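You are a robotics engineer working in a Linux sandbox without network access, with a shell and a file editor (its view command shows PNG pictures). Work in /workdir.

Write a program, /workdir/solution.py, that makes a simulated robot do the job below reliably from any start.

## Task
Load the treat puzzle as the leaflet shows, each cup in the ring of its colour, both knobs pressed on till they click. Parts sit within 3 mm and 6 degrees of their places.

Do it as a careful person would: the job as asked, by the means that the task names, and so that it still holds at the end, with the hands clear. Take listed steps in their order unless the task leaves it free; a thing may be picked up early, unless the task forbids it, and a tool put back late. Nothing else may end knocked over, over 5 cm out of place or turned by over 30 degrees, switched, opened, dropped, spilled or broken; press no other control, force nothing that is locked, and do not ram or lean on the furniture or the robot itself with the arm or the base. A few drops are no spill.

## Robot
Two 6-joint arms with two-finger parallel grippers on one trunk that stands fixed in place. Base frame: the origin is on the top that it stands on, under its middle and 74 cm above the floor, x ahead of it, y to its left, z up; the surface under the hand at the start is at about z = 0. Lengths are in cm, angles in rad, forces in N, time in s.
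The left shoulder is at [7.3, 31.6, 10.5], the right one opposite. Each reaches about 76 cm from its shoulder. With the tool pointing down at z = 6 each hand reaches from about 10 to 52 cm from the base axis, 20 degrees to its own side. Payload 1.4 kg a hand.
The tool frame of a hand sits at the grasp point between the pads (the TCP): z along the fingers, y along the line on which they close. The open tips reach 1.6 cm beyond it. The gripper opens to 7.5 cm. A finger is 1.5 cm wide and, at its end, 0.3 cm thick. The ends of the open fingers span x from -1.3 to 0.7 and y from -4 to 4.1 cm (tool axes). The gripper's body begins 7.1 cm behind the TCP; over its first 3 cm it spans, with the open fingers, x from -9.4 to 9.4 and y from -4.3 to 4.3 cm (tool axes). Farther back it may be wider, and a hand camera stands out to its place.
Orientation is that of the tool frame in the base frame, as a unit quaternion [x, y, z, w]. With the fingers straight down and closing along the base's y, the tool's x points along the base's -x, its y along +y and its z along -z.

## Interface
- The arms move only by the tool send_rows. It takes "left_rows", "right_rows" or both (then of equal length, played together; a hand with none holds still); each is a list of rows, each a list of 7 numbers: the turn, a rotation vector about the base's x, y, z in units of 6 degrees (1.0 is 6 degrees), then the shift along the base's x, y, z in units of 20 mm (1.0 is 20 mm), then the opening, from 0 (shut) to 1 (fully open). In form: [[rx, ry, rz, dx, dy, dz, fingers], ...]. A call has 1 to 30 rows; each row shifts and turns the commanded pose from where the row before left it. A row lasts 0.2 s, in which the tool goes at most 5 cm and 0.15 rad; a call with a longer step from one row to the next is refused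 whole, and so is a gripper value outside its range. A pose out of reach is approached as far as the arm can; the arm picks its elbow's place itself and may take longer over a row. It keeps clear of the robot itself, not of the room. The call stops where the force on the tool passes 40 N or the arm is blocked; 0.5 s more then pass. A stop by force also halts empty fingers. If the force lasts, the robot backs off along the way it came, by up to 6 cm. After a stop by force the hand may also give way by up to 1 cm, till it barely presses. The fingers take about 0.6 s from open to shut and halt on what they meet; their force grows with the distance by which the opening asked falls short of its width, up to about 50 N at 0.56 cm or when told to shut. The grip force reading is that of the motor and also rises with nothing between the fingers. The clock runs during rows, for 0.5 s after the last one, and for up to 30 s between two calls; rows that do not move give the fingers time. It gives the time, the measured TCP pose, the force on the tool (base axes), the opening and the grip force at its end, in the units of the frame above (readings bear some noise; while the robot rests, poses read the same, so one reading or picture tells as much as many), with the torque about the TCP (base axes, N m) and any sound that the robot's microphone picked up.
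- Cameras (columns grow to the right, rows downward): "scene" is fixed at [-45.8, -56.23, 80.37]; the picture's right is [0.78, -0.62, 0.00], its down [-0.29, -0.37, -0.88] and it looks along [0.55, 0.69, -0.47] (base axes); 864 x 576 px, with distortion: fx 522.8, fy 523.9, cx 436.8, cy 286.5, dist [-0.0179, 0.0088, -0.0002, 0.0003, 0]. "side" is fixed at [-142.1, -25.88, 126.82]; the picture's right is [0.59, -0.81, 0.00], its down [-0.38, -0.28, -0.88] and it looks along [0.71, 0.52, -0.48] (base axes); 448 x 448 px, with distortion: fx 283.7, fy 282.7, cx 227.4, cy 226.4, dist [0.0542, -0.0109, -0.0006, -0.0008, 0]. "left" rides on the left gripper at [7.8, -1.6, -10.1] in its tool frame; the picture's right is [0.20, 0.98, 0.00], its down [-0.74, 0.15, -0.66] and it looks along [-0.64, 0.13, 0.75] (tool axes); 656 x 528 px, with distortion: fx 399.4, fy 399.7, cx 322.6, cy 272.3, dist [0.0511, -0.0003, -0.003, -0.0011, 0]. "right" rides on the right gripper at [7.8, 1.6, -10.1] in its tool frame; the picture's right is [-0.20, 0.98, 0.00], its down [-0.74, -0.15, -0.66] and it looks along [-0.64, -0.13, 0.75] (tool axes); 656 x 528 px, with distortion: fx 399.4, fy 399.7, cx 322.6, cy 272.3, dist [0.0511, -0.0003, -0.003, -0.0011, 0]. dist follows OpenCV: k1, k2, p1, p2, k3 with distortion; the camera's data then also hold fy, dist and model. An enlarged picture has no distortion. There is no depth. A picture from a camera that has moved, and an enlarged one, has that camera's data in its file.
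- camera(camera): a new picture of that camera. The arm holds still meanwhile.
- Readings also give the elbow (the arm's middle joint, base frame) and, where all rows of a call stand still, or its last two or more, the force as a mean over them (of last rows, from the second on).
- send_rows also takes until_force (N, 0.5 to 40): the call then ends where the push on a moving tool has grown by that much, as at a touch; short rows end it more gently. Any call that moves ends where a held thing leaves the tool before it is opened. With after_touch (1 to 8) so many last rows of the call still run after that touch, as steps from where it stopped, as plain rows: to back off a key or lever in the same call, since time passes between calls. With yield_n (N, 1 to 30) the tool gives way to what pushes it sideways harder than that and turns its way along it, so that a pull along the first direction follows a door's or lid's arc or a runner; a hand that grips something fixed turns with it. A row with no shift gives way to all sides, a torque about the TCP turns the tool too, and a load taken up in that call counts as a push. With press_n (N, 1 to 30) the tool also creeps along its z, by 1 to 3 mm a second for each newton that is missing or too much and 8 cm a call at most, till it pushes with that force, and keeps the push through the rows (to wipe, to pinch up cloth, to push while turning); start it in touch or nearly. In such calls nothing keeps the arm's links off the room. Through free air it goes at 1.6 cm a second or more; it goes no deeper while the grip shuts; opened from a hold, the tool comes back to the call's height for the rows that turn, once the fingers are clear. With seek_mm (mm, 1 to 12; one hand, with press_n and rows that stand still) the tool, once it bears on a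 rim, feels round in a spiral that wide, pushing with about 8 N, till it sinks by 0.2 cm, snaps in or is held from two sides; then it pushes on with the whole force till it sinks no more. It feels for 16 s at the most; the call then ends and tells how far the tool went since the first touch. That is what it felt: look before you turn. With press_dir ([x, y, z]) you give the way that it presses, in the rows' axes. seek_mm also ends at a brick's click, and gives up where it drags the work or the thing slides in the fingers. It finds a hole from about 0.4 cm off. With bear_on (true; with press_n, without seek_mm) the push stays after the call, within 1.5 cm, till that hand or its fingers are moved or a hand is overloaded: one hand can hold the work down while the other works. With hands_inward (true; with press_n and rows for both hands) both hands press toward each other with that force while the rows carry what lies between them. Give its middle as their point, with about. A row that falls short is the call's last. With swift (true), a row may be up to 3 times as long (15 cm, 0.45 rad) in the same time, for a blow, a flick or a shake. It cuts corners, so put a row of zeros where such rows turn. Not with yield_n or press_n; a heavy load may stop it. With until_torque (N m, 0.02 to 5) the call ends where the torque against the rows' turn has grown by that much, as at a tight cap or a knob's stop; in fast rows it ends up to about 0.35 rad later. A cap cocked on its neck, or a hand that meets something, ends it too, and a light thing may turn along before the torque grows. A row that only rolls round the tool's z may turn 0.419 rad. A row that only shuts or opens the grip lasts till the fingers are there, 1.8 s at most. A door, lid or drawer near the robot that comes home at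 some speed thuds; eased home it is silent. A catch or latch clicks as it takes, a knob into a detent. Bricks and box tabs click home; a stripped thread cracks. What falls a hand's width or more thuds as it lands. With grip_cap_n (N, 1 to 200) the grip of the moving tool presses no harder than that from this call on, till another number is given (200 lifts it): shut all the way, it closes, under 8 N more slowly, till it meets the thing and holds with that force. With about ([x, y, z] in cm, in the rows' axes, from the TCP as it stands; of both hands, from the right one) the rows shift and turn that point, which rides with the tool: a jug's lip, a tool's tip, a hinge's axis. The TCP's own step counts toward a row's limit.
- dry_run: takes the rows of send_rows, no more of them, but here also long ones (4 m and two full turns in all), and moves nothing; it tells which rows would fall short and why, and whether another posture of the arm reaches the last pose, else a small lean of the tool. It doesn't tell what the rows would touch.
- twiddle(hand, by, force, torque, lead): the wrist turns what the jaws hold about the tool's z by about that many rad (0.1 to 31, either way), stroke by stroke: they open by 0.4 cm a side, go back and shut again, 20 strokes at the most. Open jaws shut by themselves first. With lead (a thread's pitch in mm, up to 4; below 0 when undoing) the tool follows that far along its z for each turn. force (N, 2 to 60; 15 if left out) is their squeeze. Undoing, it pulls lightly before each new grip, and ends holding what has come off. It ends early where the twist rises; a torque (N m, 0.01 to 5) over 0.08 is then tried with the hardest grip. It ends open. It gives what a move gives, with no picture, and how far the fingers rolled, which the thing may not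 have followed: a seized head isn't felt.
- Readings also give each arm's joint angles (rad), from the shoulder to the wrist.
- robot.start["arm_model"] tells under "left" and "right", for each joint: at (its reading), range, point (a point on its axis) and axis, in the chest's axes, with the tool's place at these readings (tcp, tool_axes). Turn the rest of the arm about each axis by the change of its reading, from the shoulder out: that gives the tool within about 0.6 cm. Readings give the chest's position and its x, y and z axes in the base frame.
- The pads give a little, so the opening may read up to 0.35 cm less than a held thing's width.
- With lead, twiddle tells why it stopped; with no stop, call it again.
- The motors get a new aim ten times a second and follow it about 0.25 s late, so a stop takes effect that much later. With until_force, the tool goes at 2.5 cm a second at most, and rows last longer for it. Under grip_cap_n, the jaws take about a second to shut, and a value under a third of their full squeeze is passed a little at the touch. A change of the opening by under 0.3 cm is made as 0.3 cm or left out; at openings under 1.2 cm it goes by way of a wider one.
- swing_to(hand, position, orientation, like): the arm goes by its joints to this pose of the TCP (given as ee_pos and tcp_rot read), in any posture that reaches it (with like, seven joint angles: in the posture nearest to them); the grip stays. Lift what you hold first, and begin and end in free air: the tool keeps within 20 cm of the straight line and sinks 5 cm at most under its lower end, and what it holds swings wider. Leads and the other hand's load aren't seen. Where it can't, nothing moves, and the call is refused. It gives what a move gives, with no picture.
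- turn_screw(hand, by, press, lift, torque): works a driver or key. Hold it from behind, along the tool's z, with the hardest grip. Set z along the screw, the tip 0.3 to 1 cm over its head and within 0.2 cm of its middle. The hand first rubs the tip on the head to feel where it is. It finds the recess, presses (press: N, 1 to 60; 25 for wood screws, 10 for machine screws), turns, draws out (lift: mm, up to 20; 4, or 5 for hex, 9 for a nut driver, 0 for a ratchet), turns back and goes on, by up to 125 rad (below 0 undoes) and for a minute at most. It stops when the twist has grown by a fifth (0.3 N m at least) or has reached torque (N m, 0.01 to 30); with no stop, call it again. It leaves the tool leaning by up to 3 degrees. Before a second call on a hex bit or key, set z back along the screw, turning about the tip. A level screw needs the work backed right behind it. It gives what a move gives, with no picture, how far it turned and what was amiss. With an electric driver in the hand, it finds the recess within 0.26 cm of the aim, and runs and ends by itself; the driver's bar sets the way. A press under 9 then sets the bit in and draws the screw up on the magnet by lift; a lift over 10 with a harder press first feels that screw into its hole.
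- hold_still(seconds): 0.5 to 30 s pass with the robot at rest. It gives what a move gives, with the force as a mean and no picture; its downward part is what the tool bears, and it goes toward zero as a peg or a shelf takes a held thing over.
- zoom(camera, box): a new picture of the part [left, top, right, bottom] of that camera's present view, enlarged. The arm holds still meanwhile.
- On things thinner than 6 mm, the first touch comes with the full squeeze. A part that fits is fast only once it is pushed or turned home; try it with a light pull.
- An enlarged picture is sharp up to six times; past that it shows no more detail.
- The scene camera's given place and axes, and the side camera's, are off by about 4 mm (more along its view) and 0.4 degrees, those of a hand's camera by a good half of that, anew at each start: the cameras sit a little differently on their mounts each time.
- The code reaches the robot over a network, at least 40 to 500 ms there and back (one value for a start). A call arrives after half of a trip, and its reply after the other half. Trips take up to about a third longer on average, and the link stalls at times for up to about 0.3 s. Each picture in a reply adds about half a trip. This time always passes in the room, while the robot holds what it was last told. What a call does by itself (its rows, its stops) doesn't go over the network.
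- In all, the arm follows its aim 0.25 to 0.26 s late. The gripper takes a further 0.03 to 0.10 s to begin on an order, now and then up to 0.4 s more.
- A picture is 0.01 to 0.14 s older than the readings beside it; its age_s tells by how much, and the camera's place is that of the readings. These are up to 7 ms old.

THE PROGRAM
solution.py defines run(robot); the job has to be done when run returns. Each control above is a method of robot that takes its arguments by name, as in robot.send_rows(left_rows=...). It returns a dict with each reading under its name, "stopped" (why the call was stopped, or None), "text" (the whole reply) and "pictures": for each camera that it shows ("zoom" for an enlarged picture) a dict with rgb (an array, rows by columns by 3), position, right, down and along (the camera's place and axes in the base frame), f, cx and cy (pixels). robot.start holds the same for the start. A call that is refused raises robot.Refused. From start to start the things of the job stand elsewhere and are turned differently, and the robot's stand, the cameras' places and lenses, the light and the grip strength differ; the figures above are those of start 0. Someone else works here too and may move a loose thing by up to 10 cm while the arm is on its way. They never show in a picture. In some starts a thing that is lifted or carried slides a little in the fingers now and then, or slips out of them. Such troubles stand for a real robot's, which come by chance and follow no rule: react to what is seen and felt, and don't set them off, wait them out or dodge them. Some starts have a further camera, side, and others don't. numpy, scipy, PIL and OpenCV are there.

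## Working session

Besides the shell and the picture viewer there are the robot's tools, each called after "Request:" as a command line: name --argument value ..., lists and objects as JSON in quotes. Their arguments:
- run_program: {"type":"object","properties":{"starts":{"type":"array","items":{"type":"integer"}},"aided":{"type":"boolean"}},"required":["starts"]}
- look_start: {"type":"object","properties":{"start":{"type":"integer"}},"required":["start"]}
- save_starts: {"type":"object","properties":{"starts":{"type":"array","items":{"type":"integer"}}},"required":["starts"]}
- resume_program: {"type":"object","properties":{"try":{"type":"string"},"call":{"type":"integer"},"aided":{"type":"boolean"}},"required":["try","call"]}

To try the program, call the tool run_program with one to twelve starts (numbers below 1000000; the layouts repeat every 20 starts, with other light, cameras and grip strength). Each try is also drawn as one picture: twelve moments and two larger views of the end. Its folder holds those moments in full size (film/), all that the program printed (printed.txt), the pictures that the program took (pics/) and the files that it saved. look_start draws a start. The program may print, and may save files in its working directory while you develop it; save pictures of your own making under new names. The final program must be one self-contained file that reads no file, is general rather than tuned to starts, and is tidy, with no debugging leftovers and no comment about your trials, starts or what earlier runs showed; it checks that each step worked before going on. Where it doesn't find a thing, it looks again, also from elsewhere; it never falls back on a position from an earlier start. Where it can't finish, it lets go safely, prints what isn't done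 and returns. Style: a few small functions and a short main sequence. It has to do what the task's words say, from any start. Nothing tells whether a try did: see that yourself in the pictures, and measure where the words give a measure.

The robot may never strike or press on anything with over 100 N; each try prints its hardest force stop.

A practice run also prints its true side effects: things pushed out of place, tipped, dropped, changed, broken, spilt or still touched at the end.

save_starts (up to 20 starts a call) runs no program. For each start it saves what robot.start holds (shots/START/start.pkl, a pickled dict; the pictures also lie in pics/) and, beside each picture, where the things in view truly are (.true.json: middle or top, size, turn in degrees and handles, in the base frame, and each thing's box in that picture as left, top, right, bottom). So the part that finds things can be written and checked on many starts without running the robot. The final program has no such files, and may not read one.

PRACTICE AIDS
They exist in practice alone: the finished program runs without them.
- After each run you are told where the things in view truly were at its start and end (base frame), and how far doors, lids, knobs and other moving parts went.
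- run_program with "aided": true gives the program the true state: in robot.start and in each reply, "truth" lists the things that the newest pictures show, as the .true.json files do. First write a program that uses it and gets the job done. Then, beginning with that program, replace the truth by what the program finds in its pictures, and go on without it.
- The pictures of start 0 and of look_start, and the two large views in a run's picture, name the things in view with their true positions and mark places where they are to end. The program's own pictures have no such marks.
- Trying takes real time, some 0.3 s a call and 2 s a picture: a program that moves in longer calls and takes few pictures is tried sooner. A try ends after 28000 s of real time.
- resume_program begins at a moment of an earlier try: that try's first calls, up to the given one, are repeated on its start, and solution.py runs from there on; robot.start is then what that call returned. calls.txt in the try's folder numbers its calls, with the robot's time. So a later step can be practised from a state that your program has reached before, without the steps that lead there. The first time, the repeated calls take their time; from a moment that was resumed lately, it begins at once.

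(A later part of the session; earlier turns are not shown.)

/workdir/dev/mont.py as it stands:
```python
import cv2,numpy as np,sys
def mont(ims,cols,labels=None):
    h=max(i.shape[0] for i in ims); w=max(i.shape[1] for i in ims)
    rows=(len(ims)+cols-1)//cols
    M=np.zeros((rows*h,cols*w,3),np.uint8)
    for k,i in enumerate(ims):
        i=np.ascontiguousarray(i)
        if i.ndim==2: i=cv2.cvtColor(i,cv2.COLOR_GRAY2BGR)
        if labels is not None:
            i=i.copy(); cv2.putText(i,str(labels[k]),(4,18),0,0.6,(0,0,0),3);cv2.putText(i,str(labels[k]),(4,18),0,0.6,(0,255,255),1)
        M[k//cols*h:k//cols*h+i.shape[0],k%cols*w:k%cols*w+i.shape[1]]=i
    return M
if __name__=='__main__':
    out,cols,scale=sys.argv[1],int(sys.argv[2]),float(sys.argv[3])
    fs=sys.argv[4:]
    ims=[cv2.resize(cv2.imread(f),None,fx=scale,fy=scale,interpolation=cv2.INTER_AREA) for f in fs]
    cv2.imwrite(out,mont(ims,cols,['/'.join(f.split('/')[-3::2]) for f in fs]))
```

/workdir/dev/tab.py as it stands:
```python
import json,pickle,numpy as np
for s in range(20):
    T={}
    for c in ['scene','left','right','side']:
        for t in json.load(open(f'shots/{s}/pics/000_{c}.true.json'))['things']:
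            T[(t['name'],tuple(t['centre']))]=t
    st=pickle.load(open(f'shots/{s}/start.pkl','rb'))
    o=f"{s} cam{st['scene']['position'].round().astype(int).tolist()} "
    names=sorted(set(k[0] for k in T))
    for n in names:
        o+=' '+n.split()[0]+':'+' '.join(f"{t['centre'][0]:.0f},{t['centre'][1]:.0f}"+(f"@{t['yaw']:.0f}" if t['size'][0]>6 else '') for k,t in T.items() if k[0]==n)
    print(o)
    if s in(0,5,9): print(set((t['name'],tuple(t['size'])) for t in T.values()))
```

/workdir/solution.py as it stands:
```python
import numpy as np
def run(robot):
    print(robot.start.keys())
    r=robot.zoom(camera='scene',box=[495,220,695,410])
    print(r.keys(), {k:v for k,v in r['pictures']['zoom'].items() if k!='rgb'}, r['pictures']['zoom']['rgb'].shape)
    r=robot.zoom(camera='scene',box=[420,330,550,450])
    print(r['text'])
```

```bash
cd /workdir && sed -i "s/st\['scene'\]/st['pictures']['scene']/" dev/tab.py && python3 dev/tab.py; ls -R runs/002_start1
```

```text
0 cam[-46, -56, 80]  bone:38,-17@-90 hiding:30,-12 29,-18 9,-7 13,-20 liver:24,51 27,35 37,34 lock:42,49 22,35 mint:37,51 20,42 31,52 26,43 puzzle:31,14@-168 treat:31,43@-95
{('lock knob', (2.8, 2.8, 2.5)), ('puzzle base', (24.4, 20.0, 5.7)), ('liver treat', (2.6, 2.6, 1.5)), ('mint treat', (2.6, 2.6, 1.5)), ('treat parts board', (25.0, 25.0, 1.2)), ('hiding cup', (4.7, 4.7, 3.8)), ('bone cover', (21.8, 6.8, 2.6))}
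1 cam[-45, -54, 87]  bone:38,-14@-90 hiding:30,-9 30,-19 21,-13 10,-14 liver:30,50 44,27 29,36 lock:21,48 21,34 mint:39,49 35,42 28,45 23,43 puzzle:24,13@178 treat:30,43@-90
2 cam[-81, -33, 116]  bone:37,-23@-98 cup:30,-22@-98 hiding:31,-13 29,-25 14,-12 21,-24 liver:36,32 27,33 31,30 lock:20,44 29,37 mint:38,39 24,27 43,21 23,38 puzzle:21,9@-100
3 cam[-54, -87, 91]  bone:39,-16@-92 hiding:30,-11 30,-21 23,-11 12,-16 liver:41,35 33,49 32,37 lock:31,44 23,40 mint:36,41 44,29 41,41 25,45 puzzle:30,14@-90 treat:30,43@-90
4 cam[-78, -81, 75]  bone:40,-15@-85 hiding:30,-6 33,-24 10,-13 24,-15 liver:40,45 28,49 36,35 lock:21,52 22,38 mint:39,51 33,43 28,41 23,43 puzzle:34,14@84 treat:31,44@-86
5 cam[-42, -88, 103]  bone:38,-14@-90 cup:30,-14@-90 hiding:26,-10 29,-18 14,-6 6,-8 liver:33,42 29,50 38,26 lock:33,33 17,35 mint:38,44 36,37 26,44 puzzle:28,13@12 treat:28,42@-90
{('lock knob', (2.8, 2.8, 2.5)), ('puzzle base', (24.4, 20.0, 5.7)), ('liver treat', (2.6, 2.6, 1.5)), ('mint treat', (2.6, 2.6, 1.5)), ('treat parts board', (25.0, 25.0, 1.2)), ('hiding cup', (4.7, 4.7, 3.8)), ('bone cover', (21.8, 6.8, 2.6)), ('cup parts board', (25.0, 25.0, 1.2))}
6 cam[-70, -44, 85]  bone:38,-4@-90 hiding:27,5 30,-9 10,0 8,-9 liver:23,44 28,44 41,48 lock:20,60 22,49 mint:35,44 33,50 28,51 20,55 puzzle:34,26@-91 treat:30,53@-90
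7 cam[117, -22, 153]  bone:40,-14@-93 hiding:28,-9 31,-18 12,-17 14,-6 liver:37,40 31,49 23,44 lock:24,49 26,32 mint:36,49 33,32 27,39 37,44 puzzle:29,16@9 treat:32,42@-86
8 cam[-88, -83, 72]  bone:38,-22@-82 cup:31,-23@-82 hiding:31,-28 21,-16 23,-32 liver:40,29 20,36 35,33 lock:29,26 mint:39,41 34,25 28,36 20,31 puzzle:30,7@1 puzzle:60,16@-91 treat:29,33@-90
9 cam[10, -97, 105]  bone:39,-18@-88 hiding:29,-11 32,-26 4,-11 22,-14 liver:40,36 21,30 21,44 lock:26,26 20,25 mint:38,43 32,39 34,32 20,38 puzzle:22,10@-178 treat:31,36@-89
{('lock knob', (2.8, 2.8, 2.5)), ('puzzle base', (24.4, 20.0, 5.7)), ('liver treat', (2.6, 2.6, 1.5)), ('mint treat', (2.6, 2.6, 1.5)), ('treat parts board', (25.0, 25.0, 1.2)), ('hiding cup', (4.7, 4.7, 3.8)), ('bone cover', (21.8, 6.8, 2.6))}
10 cam[-58, -96, 66]  bone:39,-22@-91 cup:31,-22@-91 hiding:26,-14 31,-27 12,-16 23,-24 liver:35,45 28,30 32,33 lock:26,44 27,35 mint:40,48 21,36 32,39 37,36 puzzle:30,10@18
11 cam[-58, -87, 91]  bone:39,-15@-83 hiding:27,-14 32,-21 11,-15 24,-22 liver:46,20 22,36 27,34 lock:26,48 37,51 mint:41,44 40,36 34,42 23,43 puzzle:22,14@89 treat:30,43@-90
12 cam[-32, -105, 74]  bone:40,-24@-90 cup:32,-24@-90 hiding:31,-19 31,-26 23,-15 liver:31,26 41,33 17,19 lock:24,38 26,29 mint:39,42 26,23 26,43 37,26 puzzle:31,4@-94 treat:30,33@-90
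13 cam[-86, -24, 118]  bone:39,-20@-93 hiding:28,-12 31,-23 9,-11 24,-23 liver:39,32 32,46 31,30 lock:40,39 25,32 mint:38,46 36,28 31,39 21,41 puzzle:27,10@-23 treat:30,38@-90
14 cam[-153, -13, 133]  bone:39,-3@-87 hiding:20,11 32,-6 9,1 7,-10 liver:40,53 20,62 36,57 lock:25,62 26,44 mint:40,63 42,36 33,47 21,52 puzzle:24,28@-178 treat:31,54@-86
15 cam[-75, -88, 65]  bone:33,-19@-90 hiding:24,-10 24,-28 2,-14 18,-20 liver:32,36 17,29 39,24 lock:18,40 22,30 mint:36,48 33,30 24,45 18,35 puzzle:20,10@11 treat:26,38@-90
16 cam[-195, -194, 114]  bone:38,-29@-80 cup:30,-31@-80 hiding:29,-26 30,-39 21,-24 23,-37 liver:41,24 31,21 lock:23,35 22,20 mint:37,36 37,20 30,25 puzzle:30,-1@166 puzzle:60,-7@-89 treat:31,28@-86
17 cam[-31, -87, 117]  bone:38,-14@-90 hiding:30,-9 24,-24 22,-11 14,-16 liver:42,46 37,47 33,37 lock:42,35 24,35 mint:32,32 23,42 30,46 38,40 puzzle:29,16@5 treat:31,42@-84
18 cam[-75, -24, 139]  bone:38,-24@-90 cup:30,-24@-90 hiding:27,-16 25,-33 14,-23 14,-15 liver:35,30 36,38 24,18 lock:34,22 mint:41,35 40,26 23,32 29,23 puzzle:33,4@-92 treat:30,33@-90
19 cam[-46, -123, 126]  bone:39,-15@-95 hiding:29,-12 30,-19 8,-15 22,-19 liver:41,46 30,50 28,35 lock:22,49 20,35 mint:36,51 36,39 27,28 23,43 puzzle:33,13@-89 treat:30,43@-90
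runs/002_start1:
calls.txt
film
film.png
pics
printed.txt
solution.py

runs/002_start1/film:
00_0s.png
01_0s.png
02_0s.png
03_0s.png
04_0s.png
05_0s.png
06_1s.png
07_1s.png
08_1s.png
09_1s.png
10_1s.png
11_1s.png

runs/002_start1/pics:
000_left.json
000_left.png
000_right.json
000_right.png
000_scene.json
000_scene.png
000_side.json
000_side.png
001_zoom.json
001_zoom.png
002_zoom.json
002_zoom.png
```

View /workdir/runs/002_start1/pics/001_zoom.png

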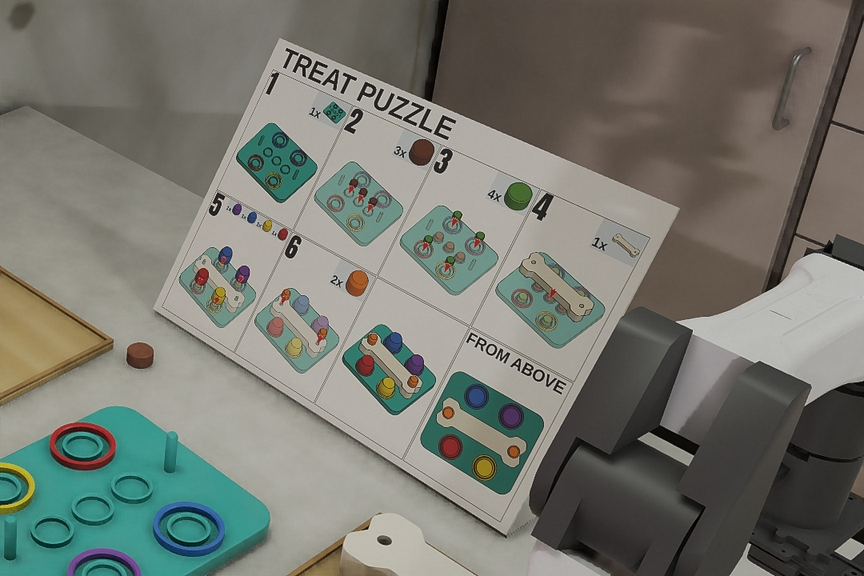

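View /workdir/runs/002_start1/pics/002_zoom.png

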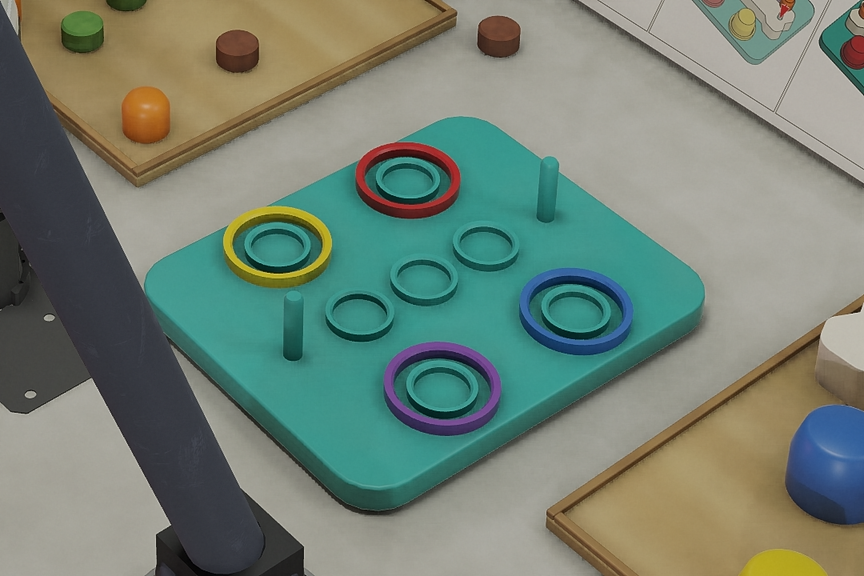

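View /workdir/runs/002_start1/film.png

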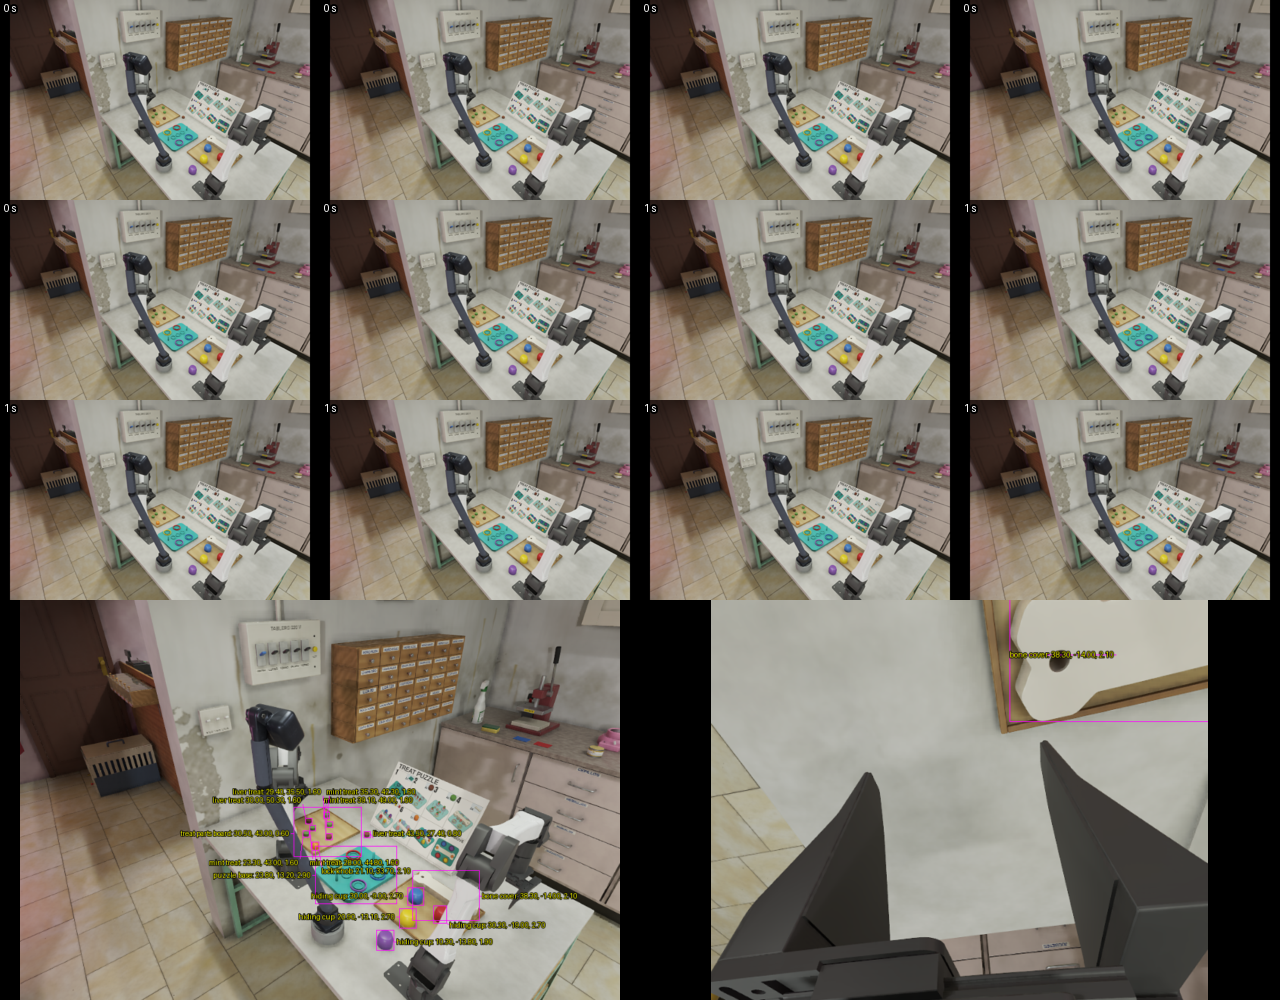

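```bash
cd /workdir && cat > dev/kin0.py <<'E'
import pickle,numpy as np
from scipy.spatial.transform import Rotation as Rot
np.set_printoptions(precision=3,suppress=True,linewidth=170)
for s in (0,7):
  st=pickle.load(open(f'shots/{s}/start.pkl','rb'))
  print(st['chest position'],st['left_ee_pos'],st['right_ee_pos'])
  for h in ('left','right'):
    m=st['arm_model'][h]
    q=np.array([0,0,0,np.pi/2,0,np.pi/2,0.])
    R=np.eye(3);t=np.array(st['chest position'],float)
    for i in range(7):
        a=np.array(m['axis'][i]);p=np.array(m['point'][i])
        print(h,i,R@p+t,R@a)
        if i==2: continue
        r=Rot.from_rotvec(a/np.linalg.norm(a)*(q[i]-m['at'][i])).as_matrix()
        t=t+R@(p-r@p);R=R@r
    print(R@m['tcp']+t,(R@np.array(m['tool_axes']).T).T.ravel())
for s in range(20):
  st=pickle.load(open(f'shots/{s}/start.pkl','rb'))
  o=[]
  for h in('left','right'):
    p=st['pictures'][h];R=Rot.from_quat(st[h+'_tcp_rot']).as_matrix()
    o+=[st[h+'_ee_pos'],R.T@(p['position']-st[h+'_ee_pos']),R.T@p['along']]
  print(s,*o[:4],p['f'],p['rgb'].shape,p['dist'][:2],st['chest position'][2],st['pictures']['scene']['f'])
E
python3 dev/kin0.py
```

```text
[0.0, -0.01, 10.49] [19.56, 52.49, 11.61] [39.63, -29.5, 12.53]
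left 0 [ 6.   29.99  6.4 ] [ 0.  0. -1.]
left 1 [ 7.998 29.984 10.49 ] [0. 1. 0.]
left 2 [ 7.998 29.984 10.49 ] [0. 0. 0.]
left 3 [ 7.997 29.984 36.893] [ 0.  1. -0.]
left 4 [32.499 29.986 42.892] [0. 1. 0.]
left 5 [39.898 29.987 46.845] [-0.  0.  1.]
left 6 [43.429 29.99  42.891] [-1. -0. -0.]
[56.521 29.988 38.494] [ 0. -0. -1. -0.  1. -0.  1.  0.  0.]
right 0 [  6.   -30.01   6.4 ] [0. 0. 1.]
right 1 [  8.    -30.009  10.49 ] [0. 1. 0.]
right 2 [  8.    -30.009  10.49 ] [0. 0. 0.]
right 3 [  7.999 -30.007  36.897] [ 0.  1. -0.]
right 4 [ 32.494 -30.008  42.9  ] [ 0.  1. -0.]
right 5 [ 39.898 -30.015  46.848] [ 0. -0. -1.]
right 6 [ 43.426 -30.006  42.899] [1. 0. 0.]
[ 56.531 -30.005  38.509] [ 0.  0. -1. -0.  1.  0.  1.  0.  0.]
[-0.0, 0.0, 10.5] [18.69, 53.02, 12.79] [39.63, -29.55, 12.41]
left 0 [ 6.   30.    6.41] [ 0.  0. -1.]
left 1 [ 8.    30.001 10.5  ] [-0.  1.  0.]
left 2 [ 8.    30.001 10.5  ] [0. 0. 0.]
left 3 [ 8.001 29.992 36.908] [-0.  1.  0.]
left 4 [32.498 29.995 42.903] [-0.  1.  0.]
left 5 [39.895 29.995 46.854] [-0. -0.  1.]
left 6 [43.428 30.003 42.904] [-1. -0. -0.]
[56.526 30.001 38.506] [ 0.  0. -1. -0.  1.  0.  1.  0.  0.]
right 0 [  6.   -30.     6.41] [0. 0. 1.]
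right 1 [  8.    -29.996  10.5  ] [0. 1. 0.]
right 2 [  8.    -29.996  10.5  ] [0. 0. 0.]
right 3 [  7.997 -29.994  36.901] [ 0.  1. -0.]
right 4 [ 32.504 -30.001  42.902] [ 0.  1. -0.]
right 5 [ 39.907 -30.001  46.85 ] [ 0. -0. -1.]
right 6 [ 43.435 -30.007  42.901] [ 1. -0.  0.]
[ 56.534 -30.003  38.497] [ 0.  0. -1.  0.  1.  0.  1. -0.  0.]
0 [19.56, 52.49, 11.61] [  7.691  -1.74  -10.086] [-0.641  0.134  0.755] [39.63, -29.5, 12.53] 399.4 (528, 656, 3) [ 0.051 -0.   ] 10.49 522.8
1 [19.01, 52.79, 11.95] [  7.73   -1.72  -10.061] [-0.644  0.131  0.753] [39.77, -29.52, 12.35] 399.4 (528, 656, 3) [ 0.051 -0.   ] 10.49 495.5
2 [39.66, 29.54, 12.89] [  7.7    -1.73  -10.019] [-0.643  0.134  0.754] [39.67, -29.48, 12.37] 399.4 (528, 656, 3) [ 0.051 -0.   ] 10.51 453.2
3 [21.17, 51.55, 11.94] [  7.728  -1.755 -10.087] [-0.643  0.136  0.754] [39.61, -29.5, 12.37] 399.4 (528, 656, 3) [ 0.051 -0.   ] 10.49 646.6
4 [20.39, 51.96, 11.98] [  7.664  -1.725 -10.064] [-0.642  0.132  0.755] [39.77, -29.56, 12.35] 399.4 (528, 656, 3) [ 0.051 -0.   ] 10.49 679.8
5 [39.6, 29.45, 13.09] [  7.751  -1.721 -10.07 ] [-0.643  0.133  0.754] [39.61, -29.48, 12.37] 399.4 (528, 656, 3) [ 0.051 -0.   ] 10.48 600.7
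6 [16.14, 54.27, 12.32] [  7.711  -1.733 -10.086] [-0.643  0.133  0.754] [39.62, -29.53, 12.39] 399.4 (528, 656, 3) [ 0.051 -0.   ] 10.51 556.5
7 [18.69, 53.02, 12.79] [  7.744  -1.734 -10.083] [-0.644  0.134  0.753] [39.63, -29.55, 12.41] 399.4 (528, 656, 3) [ 0.051 -0.   ] 10.5 755.5
8 [39.26, 29.6, 12.24] [  7.747  -1.756 -10.057] [-0.644  0.134  0.753] [39.85, -29.57, 12.36] 399.4 (528, 656, 3) [ 0.051 -0.   ] 10.47 653.0
9 [39.68, 29.54, 12.1] [  7.744  -1.725 -10.078] [-0.644  0.131  0.753] [39.7, -29.49, 12.42] 399.4 (528, 656, 3) [ 0.051 -0.   ] 10.51 755.5
10 [39.65, 29.61, 12.14] [  7.701  -1.771 -10.068] [-0.643  0.134  0.754] [39.69, -29.54, 12.41] 399.4 (528, 656, 3) [ 0.051 -0.   ] 10.51 755.5
11 [20.07, 52.2, 11.58] [  7.701  -1.749 -10.101] [-0.643  0.133  0.754] [39.62, -29.54, 12.45] 399.4 (528, 656, 3) [ 0.051 -0.   ] 10.49 660.3
12 [39.58, 29.48, 12.77] [  7.711  -1.731 -10.06 ] [-0.643  0.134  0.754] [39.67, -29.49, 12.43] 399.4 (528, 656, 3) [ 0.051 -0.   ] 10.49 755.5
13 [39.59, 29.52, 12.71] [  7.721  -1.761 -10.078] [-0.641  0.136  0.755] [39.6, -29.54, 12.4] 399.4 (528, 656, 3) [ 0.051 -0.   ] 10.5 472.6
14 [18.96, 62.82, 10.8] [  7.724  -1.754 -10.071] [-0.644  0.132  0.754] [39.27, -29.56, 12.63] 399.4 (528, 656, 3) [ 0.051 -0.   ] 10.49 554.5
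15 [23.66, 49.84, 12.29] [  7.721  -1.76  -10.056] [-0.642  0.132  0.755] [39.84, -29.54, 12.4] 399.4 (528, 656, 3) [ 0.051 -0.   ] 10.5 707.6
16 [39.66, 29.56, 12.88] [  7.744  -1.745 -10.078] [-0.643  0.131  0.755] [39.64, -29.56, 12.39] 399.4 (528, 656, 3) [ 0.051 -0.   ] 10.51 755.5
17 [18.68, 53.01, 12.73] [  7.714  -1.724 -10.06 ] [-0.643  0.132  0.754] [39.6, -29.5, 12.38] 399.4 (528, 656, 3) [ 0.051 -0.   ] 10.52 755.5
18 [39.61, 29.52, 12.33] [  7.718  -1.746 -10.085] [-0.643  0.135  0.754] [39.62, -29.52, 12.57] 399.4 (528, 656, 3) [ 0.051 -0.   ] 10.51 405.7
19 [20.34, 52.2, 11.31] [  7.714  -1.744 -10.07 ] [-0.643  0.134  0.754] [39.75, -29.57, 12.33] 399.4 (528, 656, 3) [ 0.051 -0.   ] 10.5 662.0
```

```bash
cd /workdir && cat > dev/lib0.py <<'E'
import numpy as np, pickle, time
from scipy.spatial.transform import Rotation as Rot
np.set_printoptions(precision=2,suppress=True,linewidth=170)
FOOT={'left':np.array([6.,30.]),'right':np.array([6.,-30.])}
def ik(hand,p,R):
    x,z=R[:,0],R[:,2]
    W=p-16.63*z-4.4*x
    d=W[:2]-FOOT[hand]; r=np.hypot(*d); e=np.r_[d/r,0]; n=np.array([-e[1],e[0],0])
    pitch=np.arctan2(-z[2],z@e)
    u=np.cos(pitch)*e-np.sin(pitch)*np.array([0,0,1.])
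    a,b=r-7.4*np.cos(pitch)-2,W[2]+7.4*np.sin(pitch)-10.5
    L1,L2=26.4,np.hypot(24.5,6); D=np.hypot(a,b)
    if D>L1+L2: return None
    bend=np.arccos((D*D-L1*L1-L2*L2)/(2*L1*L2))
    q2=np.arctan2(a,b)-np.arctan2(L2*np.sin(bend),L1+L2*np.cos(bend))
    q3=bend+np.arctan2(6,24.5)
    q4=pitch+np.pi/2-q2-q3
    q5=np.arcsin(z@n)
    x0=np.cross(n,u)
    q6=np.arctan2(np.cross(x0,x)@z,x0@x)
    return np.array([np.arctan2(d[1],d[0]),q2,q3,q4,q5,q6,D])
def ori(yaw,tilt=0):
    # yaw: heading of the camera (deg); tilt>0: camera looks more steeply down
    return (Rot.from_euler('z',yaw,degrees=True)*Rot.from_euler('y',180+tilt,degrees=True)).as_matrix()
E
cat > dev/k1.py <<'E'
from lib0 import *
print(ik('left',np.array([19.56, 52.49, 11.61]),Rot.from_quat([0.0, 1.0, 0.002, -0.004]).as_matrix()))
print(ik('right',np.array([39.63, -29.5, 12.53]),Rot.from_quat([0.0, 1.0, 0.004, -0.007]).as_matrix()))
def ok(q): return q is not None and abs(q[3])<1.5 and abs(q[5])<2.02 and q[6]<51 and q[2]<3 and q[1]>-1.5
for yaw,tilt in [(0,0),(0,-15),(0,15),(0,30),(90,0),(90,15),(90,30),(110,0),(110,15),(110,25)]:
  o=[]
  for z in (3,6,10,14,18,22):
    rs=[r for r in range(5,70) if ok(ik('left',np.array([6+r,30,z]),ori(yaw,tilt)))]
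    o.append((z,rs[0],rs[-1]) if rs else None)
  print(yaw,tilt,o)
E
cd dev && python3 k1.py; cd ..; python3 dev/mont.py v/a.png 4 0.7 shots/{1,2,3,5,7,13,14,16}/pics/000_left.png shots/{2,8,13,16}/pics/000_right.png
```

```text
[ 0.89  0.06  1.8   1.28  0.01  0.89 36.74]
[ 0.01  0.44  1.29  1.43  0.01  0.01 44.7 ]
0 0 [(3, 5, 45), (6, 5, 43), (10, 5, 40), (14, 11, 34), None, None]
0 -15 [(3, 5, 52), (6, 5, 50), (10, 5, 49), (14, 7, 46), (18, 12, 42), (22, 20, 34)]
0 15 [(3, 5, 36), (6, 5, 33), (10, 6, 27), None, None, None]
0 30 [(3, 5, 27), (6, 5, 23), None, None, None, None]
90 0 [(3, 5, 50), (6, 5, 48), (10, 8, 44), (14, 14, 39), None, None]
90 15 [(3, 5, 49), (6, 5, 47), (10, 8, 44), (14, 15, 38), None, None]
90 30 [(3, 5, 48), (6, 5, 46), (10, 9, 43), (14, 19, 36), None, None]
110 0 [(3, 5, 51), (6, 5, 49), (10, 10, 46), (14, 16, 40), None, None]
110 15 [(3, 5, 53), (6, 5, 52), (10, 10, 49), (14, 15, 45), (18, 23, 38), None]
110 25 [(3, 5, 54), (6, 5, 53), (10, 10, 51), (14, 16, 48), (18, 22, 42), None]
```

View /workdir/v/a.png

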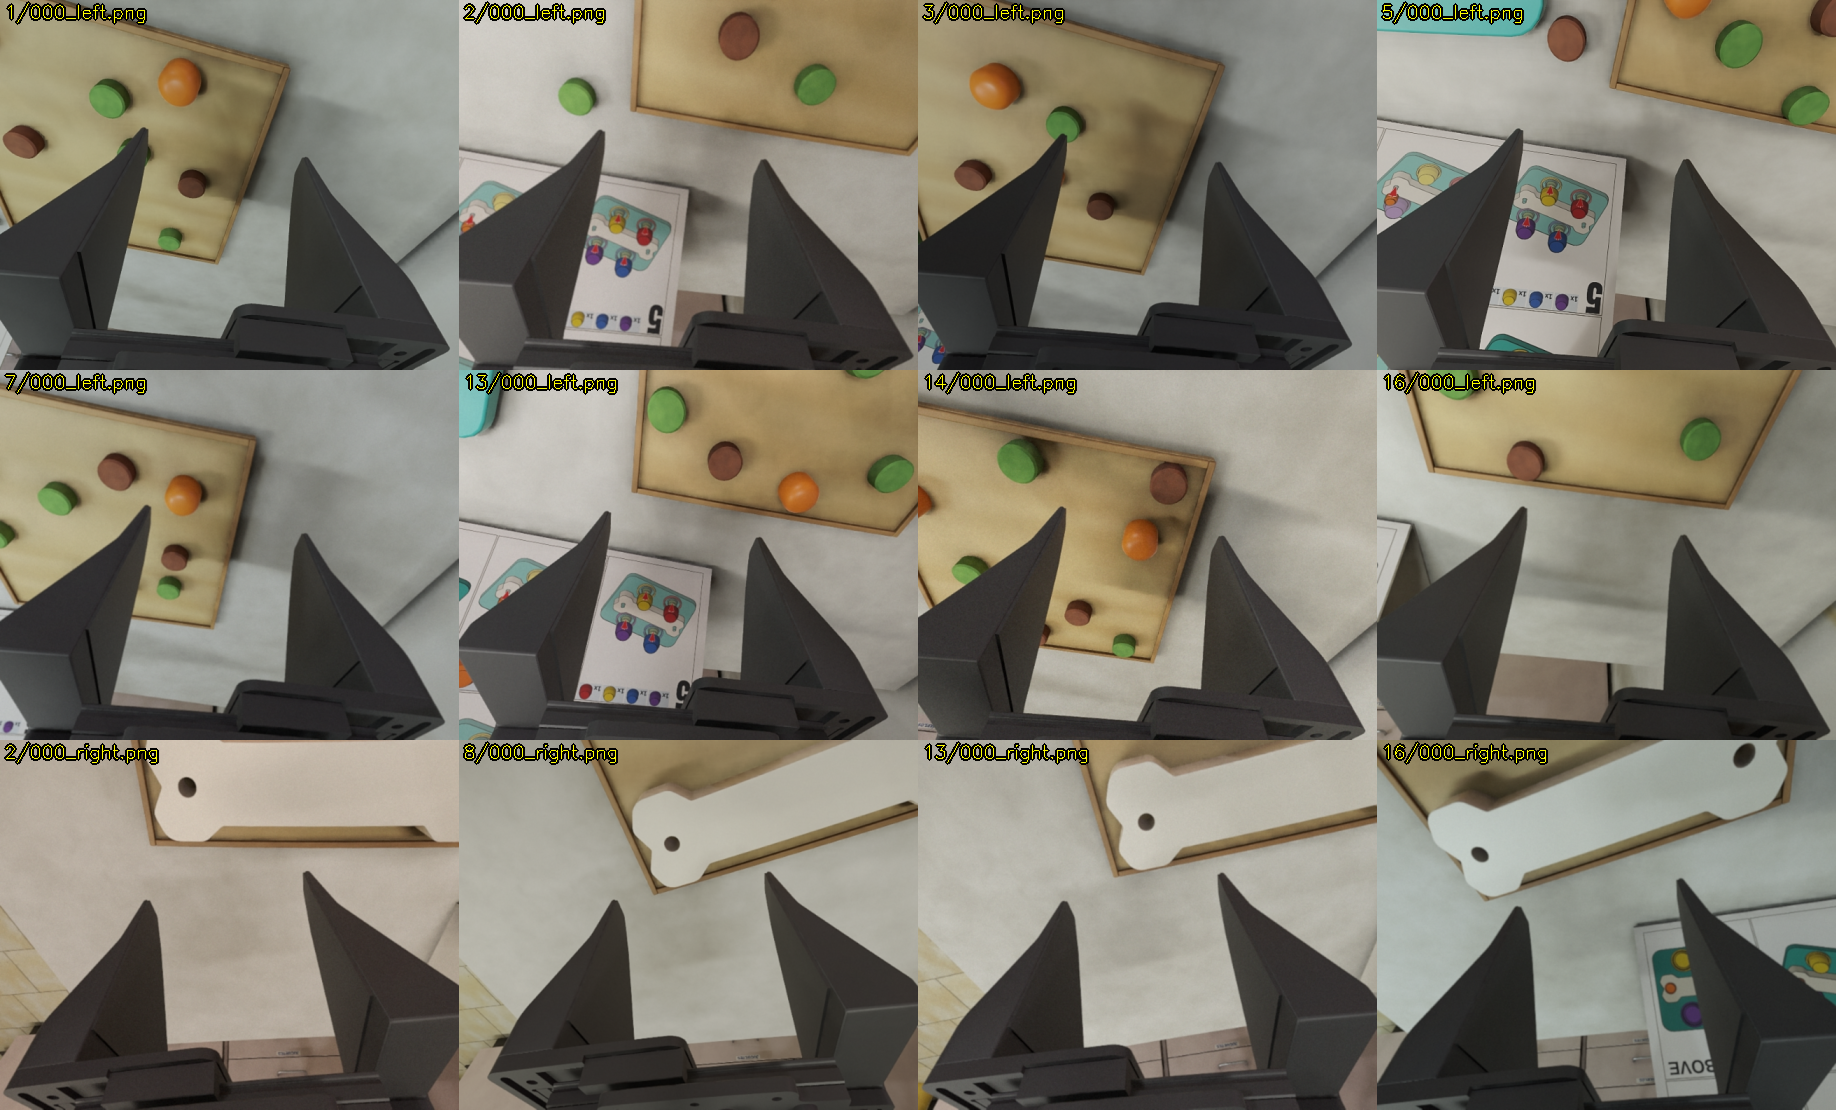

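```bash
cd /workdir && cat > dev/lib1.py <<'E'
LOG=[]
def strip(r):
    r=dict(r)
    if 'pictures' in r: r['pictures']={c:{k:v for k,v in p.items() if k!='rgb'} for c,p in r['pictures'].items()}
    return r
class Arm:
    def __init__(s,robot,h):
        s.robot,s.h=robot,h; s.read(robot.start); s.cp,s.cR=s.p.copy(),s.R.copy(); s.g=1.
    def read(s,r):
        s.r=r; s.p=np.array(r[s.h+'_ee_pos']); s.R=Rot.from_quat(r[s.h+'_tcp_rot']).as_matrix()
    def rows(s,rows,tag='',**k):
        t=time.time()
        r=s.robot.send_rows(**{s.h+'_rows':[[float(v) for v in x] for x in rows]},**k); s.read(r)
        for x in rows:
            s.cp=s.cp+2*np.array(x[3:6]); s.cR=Rot.from_rotvec(np.radians(6)*np.array(x[:3])).as_matrix()@s.cR
        LOG.append(('rows',s.h,tag,strip(r),s.cp.copy(),s.cR.copy()))
        print(tag,'t',r['t'],'cmd',s.cp,'err',s.p-s.cp,np.degrees(Rot.from_matrix(s.R@s.cR.T).as_rotvec()),'F',r[s.h+'_wrist_force'],'gap',r[s.h+'_finger_gap'],r[s.h+'_grasp_force'],r['stopped'] or '',r.get('sound',''))
        return r
    def go(s,p=None,R=None,g=None,v=3,tag='',**k):
        if g is not None: s.g=g
        d=np.zeros(3) if p is None else np.array(p)-s.cp
        w=np.zeros(3) if R is None else Rot.from_matrix(R@s.cR.T).as_rotvec()
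        n=int(min(30,max(1,np.ceil(np.linalg.norm(d)/v),np.ceil(np.linalg.norm(w)/.13))))
        return s.rows([list(w/n/np.radians(6))+list(d/n/2)+[s.g]]*n,tag,**k)
    def pic(s,tag=''):
        r=s.robot.camera(camera=s.h); LOG.append(('pic',s.h,tag,strip(r),s.p.copy(),s.R.copy())); return r
E
cat dev/lib0.py dev/lib1.py - > solution.py <<'E'
def run(robot):
    L=Arm(robot,'left');R=Arm(robot,'right')
    t=time.time()
    r=L.go([22,30,12],ori(0)); print(r['text'],list(r.keys()),list(r['pictures']),time.time()-t)
    t=time.time();r=L.pic(); print(r['text'],list(r.keys()),time.time()-t)
    for i in range(2): L.go(tag='zero')
    L.go([22,13,13],ori(0)); L.pic()
    L.go([19,17,12],ori(-45)); L.pic()
    L.go([24,15,12],ori(-90)); L.pic()
    L.go([24,13,9],ori(-90)); L.pic()
    L.go([24,13,5.5],ori(0)); L.pic()
    L.go(g=.4);L.pic();L.go(g=0);L.pic();L.go(g=1)
    for ax in range(3):
        for sg in (1,1,1,1,-1,-1,-1,-1):
            L.go(L.cp+np.eye(3)[ax]*.15*sg,tag='step');L.pic()
    L.go([24,13,12],ori(0));L.go([24,40,12],ori(0));L.pic()
    R.go([34,-14,12],ori(0));R.pic()
    R.go([38,-14,6],ori(0));R.pic()
    R.go([38,-14,8],ori(90));R.pic()
    R.go([25,-14,12],ori(40));R.pic()
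    R.go([21,8,12],ori(70,-10));R.pic()
    R.go([24,13,9],ori(0));R.pic()
    pickle.dump(LOG,open('log.pkl','wb'))
E
```

```text
(no output)
```

Request:
run_program --starts '[1]' --aided true

```text
start 1: the program ran to its end; ended at 80 s after 82 calls; force stops 0; side effects: none; picture: runs/003_start1/film.png
truly, at the start (base frame, cm): puzzle base middle [23.8, 13.2, 2.9], turned 178.0 degrees; mint treat middle [39.1, 49.0, 1.6], turned 89.0 degrees; liver treat middle [30.0, 50.3, 1.6], turned 73.0 degrees; mint treat middle [35.3, 42.3, 1.6], turned -37.0 degrees; liver treat middle [43.5, 27.4, 0.8], turned 127.0 degrees; mint treat middle [28.0, 44.8, 1.6], turned -10.0 degrees; liver treat middle [29.4, 35.5, 1.6], turned -11.0 degrees; mint treat middle [23.3, 43.0, 1.6], turned -90.0 degrees; hiding cup middle [30.0, -9.0, 2.7], turned -90.0 degrees; hiding cup middle [30.2, -19.0, 2.7], turned -90.0 degrees; hiding cup middle [20.9, -13.1, 2.7], turned -25.0 degrees; hiding cup middle [10.3, -13.8, 1.9], turned 26.0 degrees; bone cover middle [38.3, -14.0, 2.1], turned -90.0 degrees; lock knob middle [20.6, 48.1, 2.1], turned 21.0 degrees; lock knob middle [21.1, 33.7, 2.1], turned -2.0 degrees; treat parts board middle [30.5, 43.0, 0.6], turned -90.0 degrees
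truly, at the end (base frame, cm): puzzle base middle [23.8, 13.2, 2.9], turned 178.0 degrees; mint treat middle [39.1, 49.0, 1.6], turned 89.0 degrees; liver treat middle [30.0, 50.3, 1.6], turned 73.0 degrees; mint treat middle [35.3, 42.3, 1.6], turned -37.0 degrees; liver treat middle [43.5, 27.4, 0.8], turned 127.0 degrees; mint treat middle [28.0, 44.8, 1.6], turned -10.0 degrees; liver treat middle [29.4, 35.5, 1.6], turned -11.0 degrees; mint treat middle [23.3, 43.0, 1.6], turned -90.0 degrees; hiding cup middle [30.0, -9.0, 2.7], turned -90.0 degrees; hiding cup middle [30.2, -19.0, 2.7], turned -90.0 degrees; hiding cup middle [20.9, -13.1, 2.7], turned -25.0 degrees; hiding cup middle [10.3, -13.8, 1.9], turned 26.0 degrees; bone cover middle [38.3, -14.0, 2.1], turned -90.0 degrees; lock knob middle [20.6, 48.1, 2.1], turned 21.0 degrees; lock knob middle [21.1, 33.7, 2.1], turned -2.0 degrees; treat parts board middle [30.5, 43.0, 0.6], turned -90.0 degrees
p t 37.7 cmd [24.  13.3  5.5] err [ 0.1  -0.2   0.03] [-0.11  0.23 -0.34] F [1.3, -0.7, 0.2] gap 7.5 0.1  
step t 39.1 cmd [24.   13.45  5.5 ] err [-0.01 -0.25  0.03] [-0.11  0.23 -0.34] F [0.9, -0.4, -0.4] gap 7.5 0.2  
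step t 40.7 cmd [24.  13.6  5.5] err [ 0.01 -0.28  0.06] [-0.23  0.23 -0.34] F [1.1, -0.9, 0.1] gap 7.5 0.0  
step t 42.2 cmd [24.   13.45  5.5 ] err [ 0.01 -0.18  0.05] [-0.23  0.23 -0.34] F [1.2, -0.3, 0.3] gap 7.5 0.0  
step t 43.7 cmd [24.  13.3  5.5] err [-0.02 -0.03  0.05] [-0.11  0.23 -0.46] F [0.7, -1.0, 0.4] gap 7.5 0.1  
step t 45.2 cmd [24.   13.15  5.5 ] err [-0.05  0.07  0.04] [-0.11  0.23 -0.46] F [1.0, 0.1, -0.3] gap 7.5 0.0  
step t 46.6 cmd [24.  13.   5.5] err [-0.11  0.19  0.03] [-0.11  0.34 -0.46] F [-0.6, 1.0, -0.3] gap 7.5 0.2  
step t 48.0 cmd [24.   13.    5.65] err [-0.1   0.19 -0.11] [-0.11  0.34 -0.46] F [1.0, -0.2, -0.5] gap 7.5 0.2  
step t 49.5 cmd [24.  13.   5.8] err [-0.09  0.17 -0.14] [-0.11  0.34 -0.46] F [-0.8, 0.6, -1.1] gap 7.5 0.0  
step t 51.0 cmd [24.   13.    5.95] err [-0.07  0.21 -0.19] [-0.    0.34 -0.34] F [-0.1, 0.9, 0.0] gap 7.5 0.2  
step t 52.5 cmd [24.  13.   6.1] err [-0.05  0.21 -0.25] [-0.    0.34 -0.34] F [-0.8, 0.0, 0.3] gap 7.5 0.1  
step t 54.0 cmd [24.   13.    5.95] err [-0.07  0.18 -0.11] [-0.11  0.34 -0.34] F [-0.4, 0.5, -1.3] gap 7.5 0.0  
step t 55.5 cmd [24.  13.   5.8] err [-0.03  0.14  0.03] [-0.11  0.23 -0.34] F [0.4, 0.8, 0.4] gap 7.5 0.1  
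step t 57.0 cmd [24.   13.    5.65] err [0.02 0.09 0.16] [-0.23  0.11 -0.34] F [0.5, -0.2, -0.4] gap 7.5 0.1  
step t 58.4 cmd [24.  13.   5.5] err [0.13 0.   0.24] [-0.34 -0.23 -0.46] F [0.0, 0.6, 1.5] gap 7.5 0.1  
 t 60.2 cmd [24. 13. 12.] err [-0.17  0.12 -0.63] [ 0.23  0.69 -0.34] F [-1.1, 0.1, -1.2] gap 7.5 0.0  
 t 62.9 cmd [24. 40. 12.] err [-0.67 -0.12 -0.26] [ 0.    0.57 -0.34] F [-0.4, -0.3, 0.1] gap 7.5 0.1  
 t 65.4 cmd [ 34. -14.  12.] err [ 0.05 -0.22 -0.23] [0.23 0.8  0.  ] F [1.5, 0.2, 1.2] gap 7.5 0.0  
 t 67.2 cmd [ 38. -14.   6.] err [-0.22 -0.09  0.28] [ 0.46  0.34 -0.23] F [-1.5, -0.6, 0.4] gap 7.5 0.0  
 t 71.2 cmd [ 38. -14.   8.] err [ 0.09 -0.04 -0.4 ] [-0.24  0.4  -0.89] F [2.3, 1.1, 0.7] gap 7.5 0.1  
 t 73.8 cmd [ 25. -14.  12.] err [ 0.35  0.24 -0.09] [0.11 0.04 0.24] F [0.2, 1.1, 0.1] gap 7.5 0.1  
 t 76.8 cmd [21.  8. 12.] err [-0.16 -0.5   0.2 ] [ 0.41 -0.32 -0.62] F [-1.9, -2.0, -1.2] gap 7.5 0.0  
 t 79.7 cmd [24. 13.  9.] err [-0.98 -0.8   0.91] [ 3.8  -3.34 18.06] F [-1.5, -2.9, -0.8] gap 7.5 0.1
```

```bash
cd /workdir; head -52 runs/003_start1/printed.txt | cut -c1-600; ls runs/003_start1 runs/003_start1/pics | grep -v json | tr '\n' ' '; head -5 runs/003_start1/calls.txt | cut -c1-300
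```

```text
 t 2.3 cmd [22. 30. 12.] err [ 0.36 -0.03  0.  ] [-0.23  0.   -0.11] F [0.2, -0.1, -0.1] gap 7.5 0.1  
t: 2.3
left_ee_pos: [22.36, 29.97, 12.0]
left_tcp_rot: [0.001, 1.0, -0.002, 0.0]
left_wrist_force: [0.2, -0.1, -0.1]
left_ft_torque: [0.02, -0.02, -0.05]
left_finger_gap: 7.5
left_grasp_force: 0.1
left_joint angles: [-0.002, -0.248, 0.0, 2.061, 1.328, 1.567, -0.003]
left_elbow: [1.49, 30.0, 36.1]
right_ee_pos: [39.78, -29.49, 12.35]
right_tcp_rot: [0.0, 1.0, 0.004, -0.007]
right_wrist_force: [-0.9, 0.5, -0.3]
right_ft_torque: [0.0, -0.02, 0.0]
right_finger_gap: 7.5
right_grasp_force: 0.2
right_joint angles: [0.009, 0.445, 0.0, 1.286, 1.424, 1.562, 0.009]
right_elbow: [19.39, -29.91, 34.29]
left joints allow a turn about the tool's z of: [2.269, -2.269]
chest position: [0.0, 0.01, 10.49]
chest axes: [[1.0, 0.0, 0.0], [0.0, 1.0, 0.0], [0.0, 0.0, 1.0]] ['stopped', 'text', 't', 'left_ee_pos', 'left_tcp_rot', 'left_wrist_force', 'left_ft_torque', 'left_finger_gap', 'left_grasp_force', 'left_joint angles', 'left_elbow', 'right_ee_pos', 'right_tcp_rot', 'right_wrist_force', 'right_ft_torque', 'right_finger_gap', 'right_grasp_force', 'right_joint angles', 'right_elbow', "left joints allow a turn about the tool's z of", 'chest position', 'chest axes', 'truth', 'pictures'] [] 2.0146126747131348
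taken ['stopped', 'text', 'taken', 'truth', 'pictures'] 0.9642832279205322
zero t 3.8 cmd [22. 30. 12.] err [ 0.36 -0.05  0.  ] [-0.34  0.   -0.11] F [0.2, 0.1, 0.6] gap 7.5 0.0  
zero t 4.8 cmd [22. 30. 12.] err [ 0.36 -0.05  0.  ] [-0.34  0.   -0.11] F [0.7, 0.3, 0.4] gap 7.5 0.0  
 t 6.8 cmd [22. 13. 13.] err [-0.19  0.12  0.15] [-0.57  0.11 -0.11] F [0.3, 0.7, -1.1] gap 7.5 0.0  
 t 9.6 cmd [19. 17. 12.] err [ 0.07 -0.06 -0.03] [0.07 0.47 0.59] F [0.9, -0.7, -0.4] gap 7.5 0.1  
 t 12.2 cmd [24. 15. 12.] err [-0.2   0.26  0.08] [0.   0.32 0.4 ] F [-0.5, 0.3, -0.9] gap 7.5 0.0  
 t 13.9 cmd [24. 13.  9.] err [0.07 0.   0.41] [-0.65 -0.32 -0.32] F [-0.2, 1.0, -0.7] gap 7.5 0.1  
 t 17.8 cmd [24.  13.   5.5] err [-0.09 -0.06 -0.08] [-0.    0.46 -0.57] F [0.7, -0.7, -0.1] gap 7.5 0.1  
 t 19.6 cmd [24.  13.   5.5] err [-0.09 -0.01 -0.07] [-0.    0.46 -0.46] F [0.3, -0.6, 0.3] gap 3.04 0.1  
 t 21.3 cmd [24.  13.   5.5] err [-0.09 -0.03 -0.07] [-0.    0.34 -0.46] F [0.5, -0.3, 0.0] gap 0.0 37.3  
 t 23.3 cmd [24.  13.   5.5] err [-0.08 -0.02 -0.07] [-0.    0.34 -0.46] F [1.0, -0.6, -0.3] gap 7.5 0.1  
step t 24.3 cmd [24.15 13.    5.5 ] err [-0.19  0.04 -0.09] [-0.    0.46 -0.34] F [-0.2, -0.5, -0.4] gap 7.5 0.1  
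step t 25.8 cmd [24.3 13.   5.5] err [-0.34  0.04 -0.09] [-0.    0.46 -0.34] F [0.4, 0.4, -0.9] gap 7.5 0.1  
step t 27.3 cmd [24.45 13.    5.5 ] err [-0.43  0.1  -0.08] [-0.    0.46 -0.34] F [-1.5, -1.0, 0.6] gap 7.5 0.0  
step t 28.7 cmd [24.6 13.   5.5] err [-0.41  0.09 -0.01] [-0.11  0.23 -0.34] F [-1.5, 0.2, 0.2] gap 7.5 0.1  
step t 30.2 cmd [24.45 13.    5.5 ] err [-0.27  0.08 -0.01] [-0.11  0.23 -0.34] F [-0.6, 0.1, -0.5] gap 7.5 0.0  
step t 31.7 cmd [24.3 13.   5.5] err [-0.15  0.06  0.  ] [-0.11  0.34 -0.34] F [-0.7, -0.5, -0.3] gap 7.5 0.0  
step t 33.1 cmd [24.15 13.    5.5 ] err [-0.04  0.02  0.01] [-0.23  0.23 -0.34] F [1.1, -0.3, -0.5] gap 7.5 0.0  
step t 34.6 cmd [24.  13.   5.5] err [ 0.07 -0.03  0.01] [-0.11  0.23 -0.46] F [0.8, -0.1, 0.0] gap 7.5 0.0  
step t 36.1 cmd [24.   13.15  5.5 ] err [ 0.09 -0.16  0.01] [-0.23  0.23 -0.34] F [0.4, -0.6, 0.1] gap 7.5 0.1  
step t 37.7 cmd [24.  13.3  5.5] err [ 0.1  -0.2   0.03] [-0.11  0.23 -0.34] F [1.3, -0.7, 0.2] gap 7.5 0.1  
step t 39.1 cmd [24.   13.45  5.5 ] err [-0.01 -0.25  0.03] [-0.11  0.23 -0.34] F [0.9, -0.4, -0.4] gap 7.5 0.2  
step t 40.7 cmd [24.  13.6  5.5] err [ 0.01 -0.28  0.06] [-0.23  0.23 -0.34] F [1.1, -0.9, 0.1] gap 7.5 0.0  
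step t 42.2 cmd [24.   13.45  5.5 ] err [ 0.01 -0.18  0.05] [-0.23  0.23 -0.34] F [1.2, -0.3, 0.3] gap 7.5 0.0  
step t 43.7 cmd [24.  13.3  5.5] err [-0.02 -0.03  0.05] [-0.11  0.23 -0.46] F [0.7, -1.0, 0.4] gap 7.5 0.1  
step t 45.2 cmd [24.   13.15  5.5 ] err [-0.05  0.07  0.04] [-0.11  0.23 -0.46] F [1.0, 0.1, -0.3] gap 7.5 0.0  
step t 46.6 cmd [24.  13.   5.5] err [-0.11  0.19  0.03] [-0.11  0.34 -0.46] F [-0.6, 1.0, -0.3] gap 7.5 0.2  
step t 48.0 cmd [24.   13.    5.65] err [-0.1   0.19 -0.11] [-0.11  0.34 -0.46] F [1.0, -0.2, -0.5] gap 7.5 0.2  
step t 49.5 cmd [24.  13.   5.8] err [-0.09  0.17 -0.14] [-0.11  0.34 -0.46] F [-0.8, 0.6, -1.1] gap 7.5 0.0  
step t 51.0 cmd [24.   13.    5.95] err [-0.07  0.21 -0.19] [-0.    0.34 -0.34] F [-0.1, 0.9, 0.0] gap 7.5 0.2  
step t 52.5 cmd [24.  13.   6.1] err [-0.05  0.21 -0.25] [-0.    0.34 -0.34] F [-0.8, 0.0, 0.3] gap 7.5 0.1  
runs/003_start1: calls.txt film film.png log.pkl pics printed.txt solution.py  runs/003_start1/pics: 000_left.png 000_right.png 000_scene.png 000_side.png 002_left.png 007_left.png 009_left.png 012_left.png 014_left.png 017_left.png 019_left.png 021_left.png 025_left.png 027_left.png 029_left.png 032_left.png 034_left.png 036_left.png 038_left.png 041_left.png 043_left.png 045_left.png 047_left.png 050_left.png 052_left.png 054_left.png 056_left.png 059_left.png 061_left.png 063_left.png 065_left.png 068_left.png 070_left.png 072_left.png 074_left.png 077_left.png 080_left.png 083_right.png 085_right.png 088_right.png 090_right.png 093_right.png 095_right.png 1 2.3 s send_rows
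2 2.6 s camera
3 3.8 s send_rows
4 4.8 s send_rows
5 6.8 s send_rows
```

```bash
cd /workdir && python3 dev/mont.py v/a.png 3 1 runs/003_start1/pics/0{07,09,12,14,17,19}_left.png; python3 dev/mont.py v/b.png 3 1 runs/003_start1/pics/0{21,80}_left.png runs/003_start1/pics/0{83,85,88,90}_right.png
```

```text
(no output)
```

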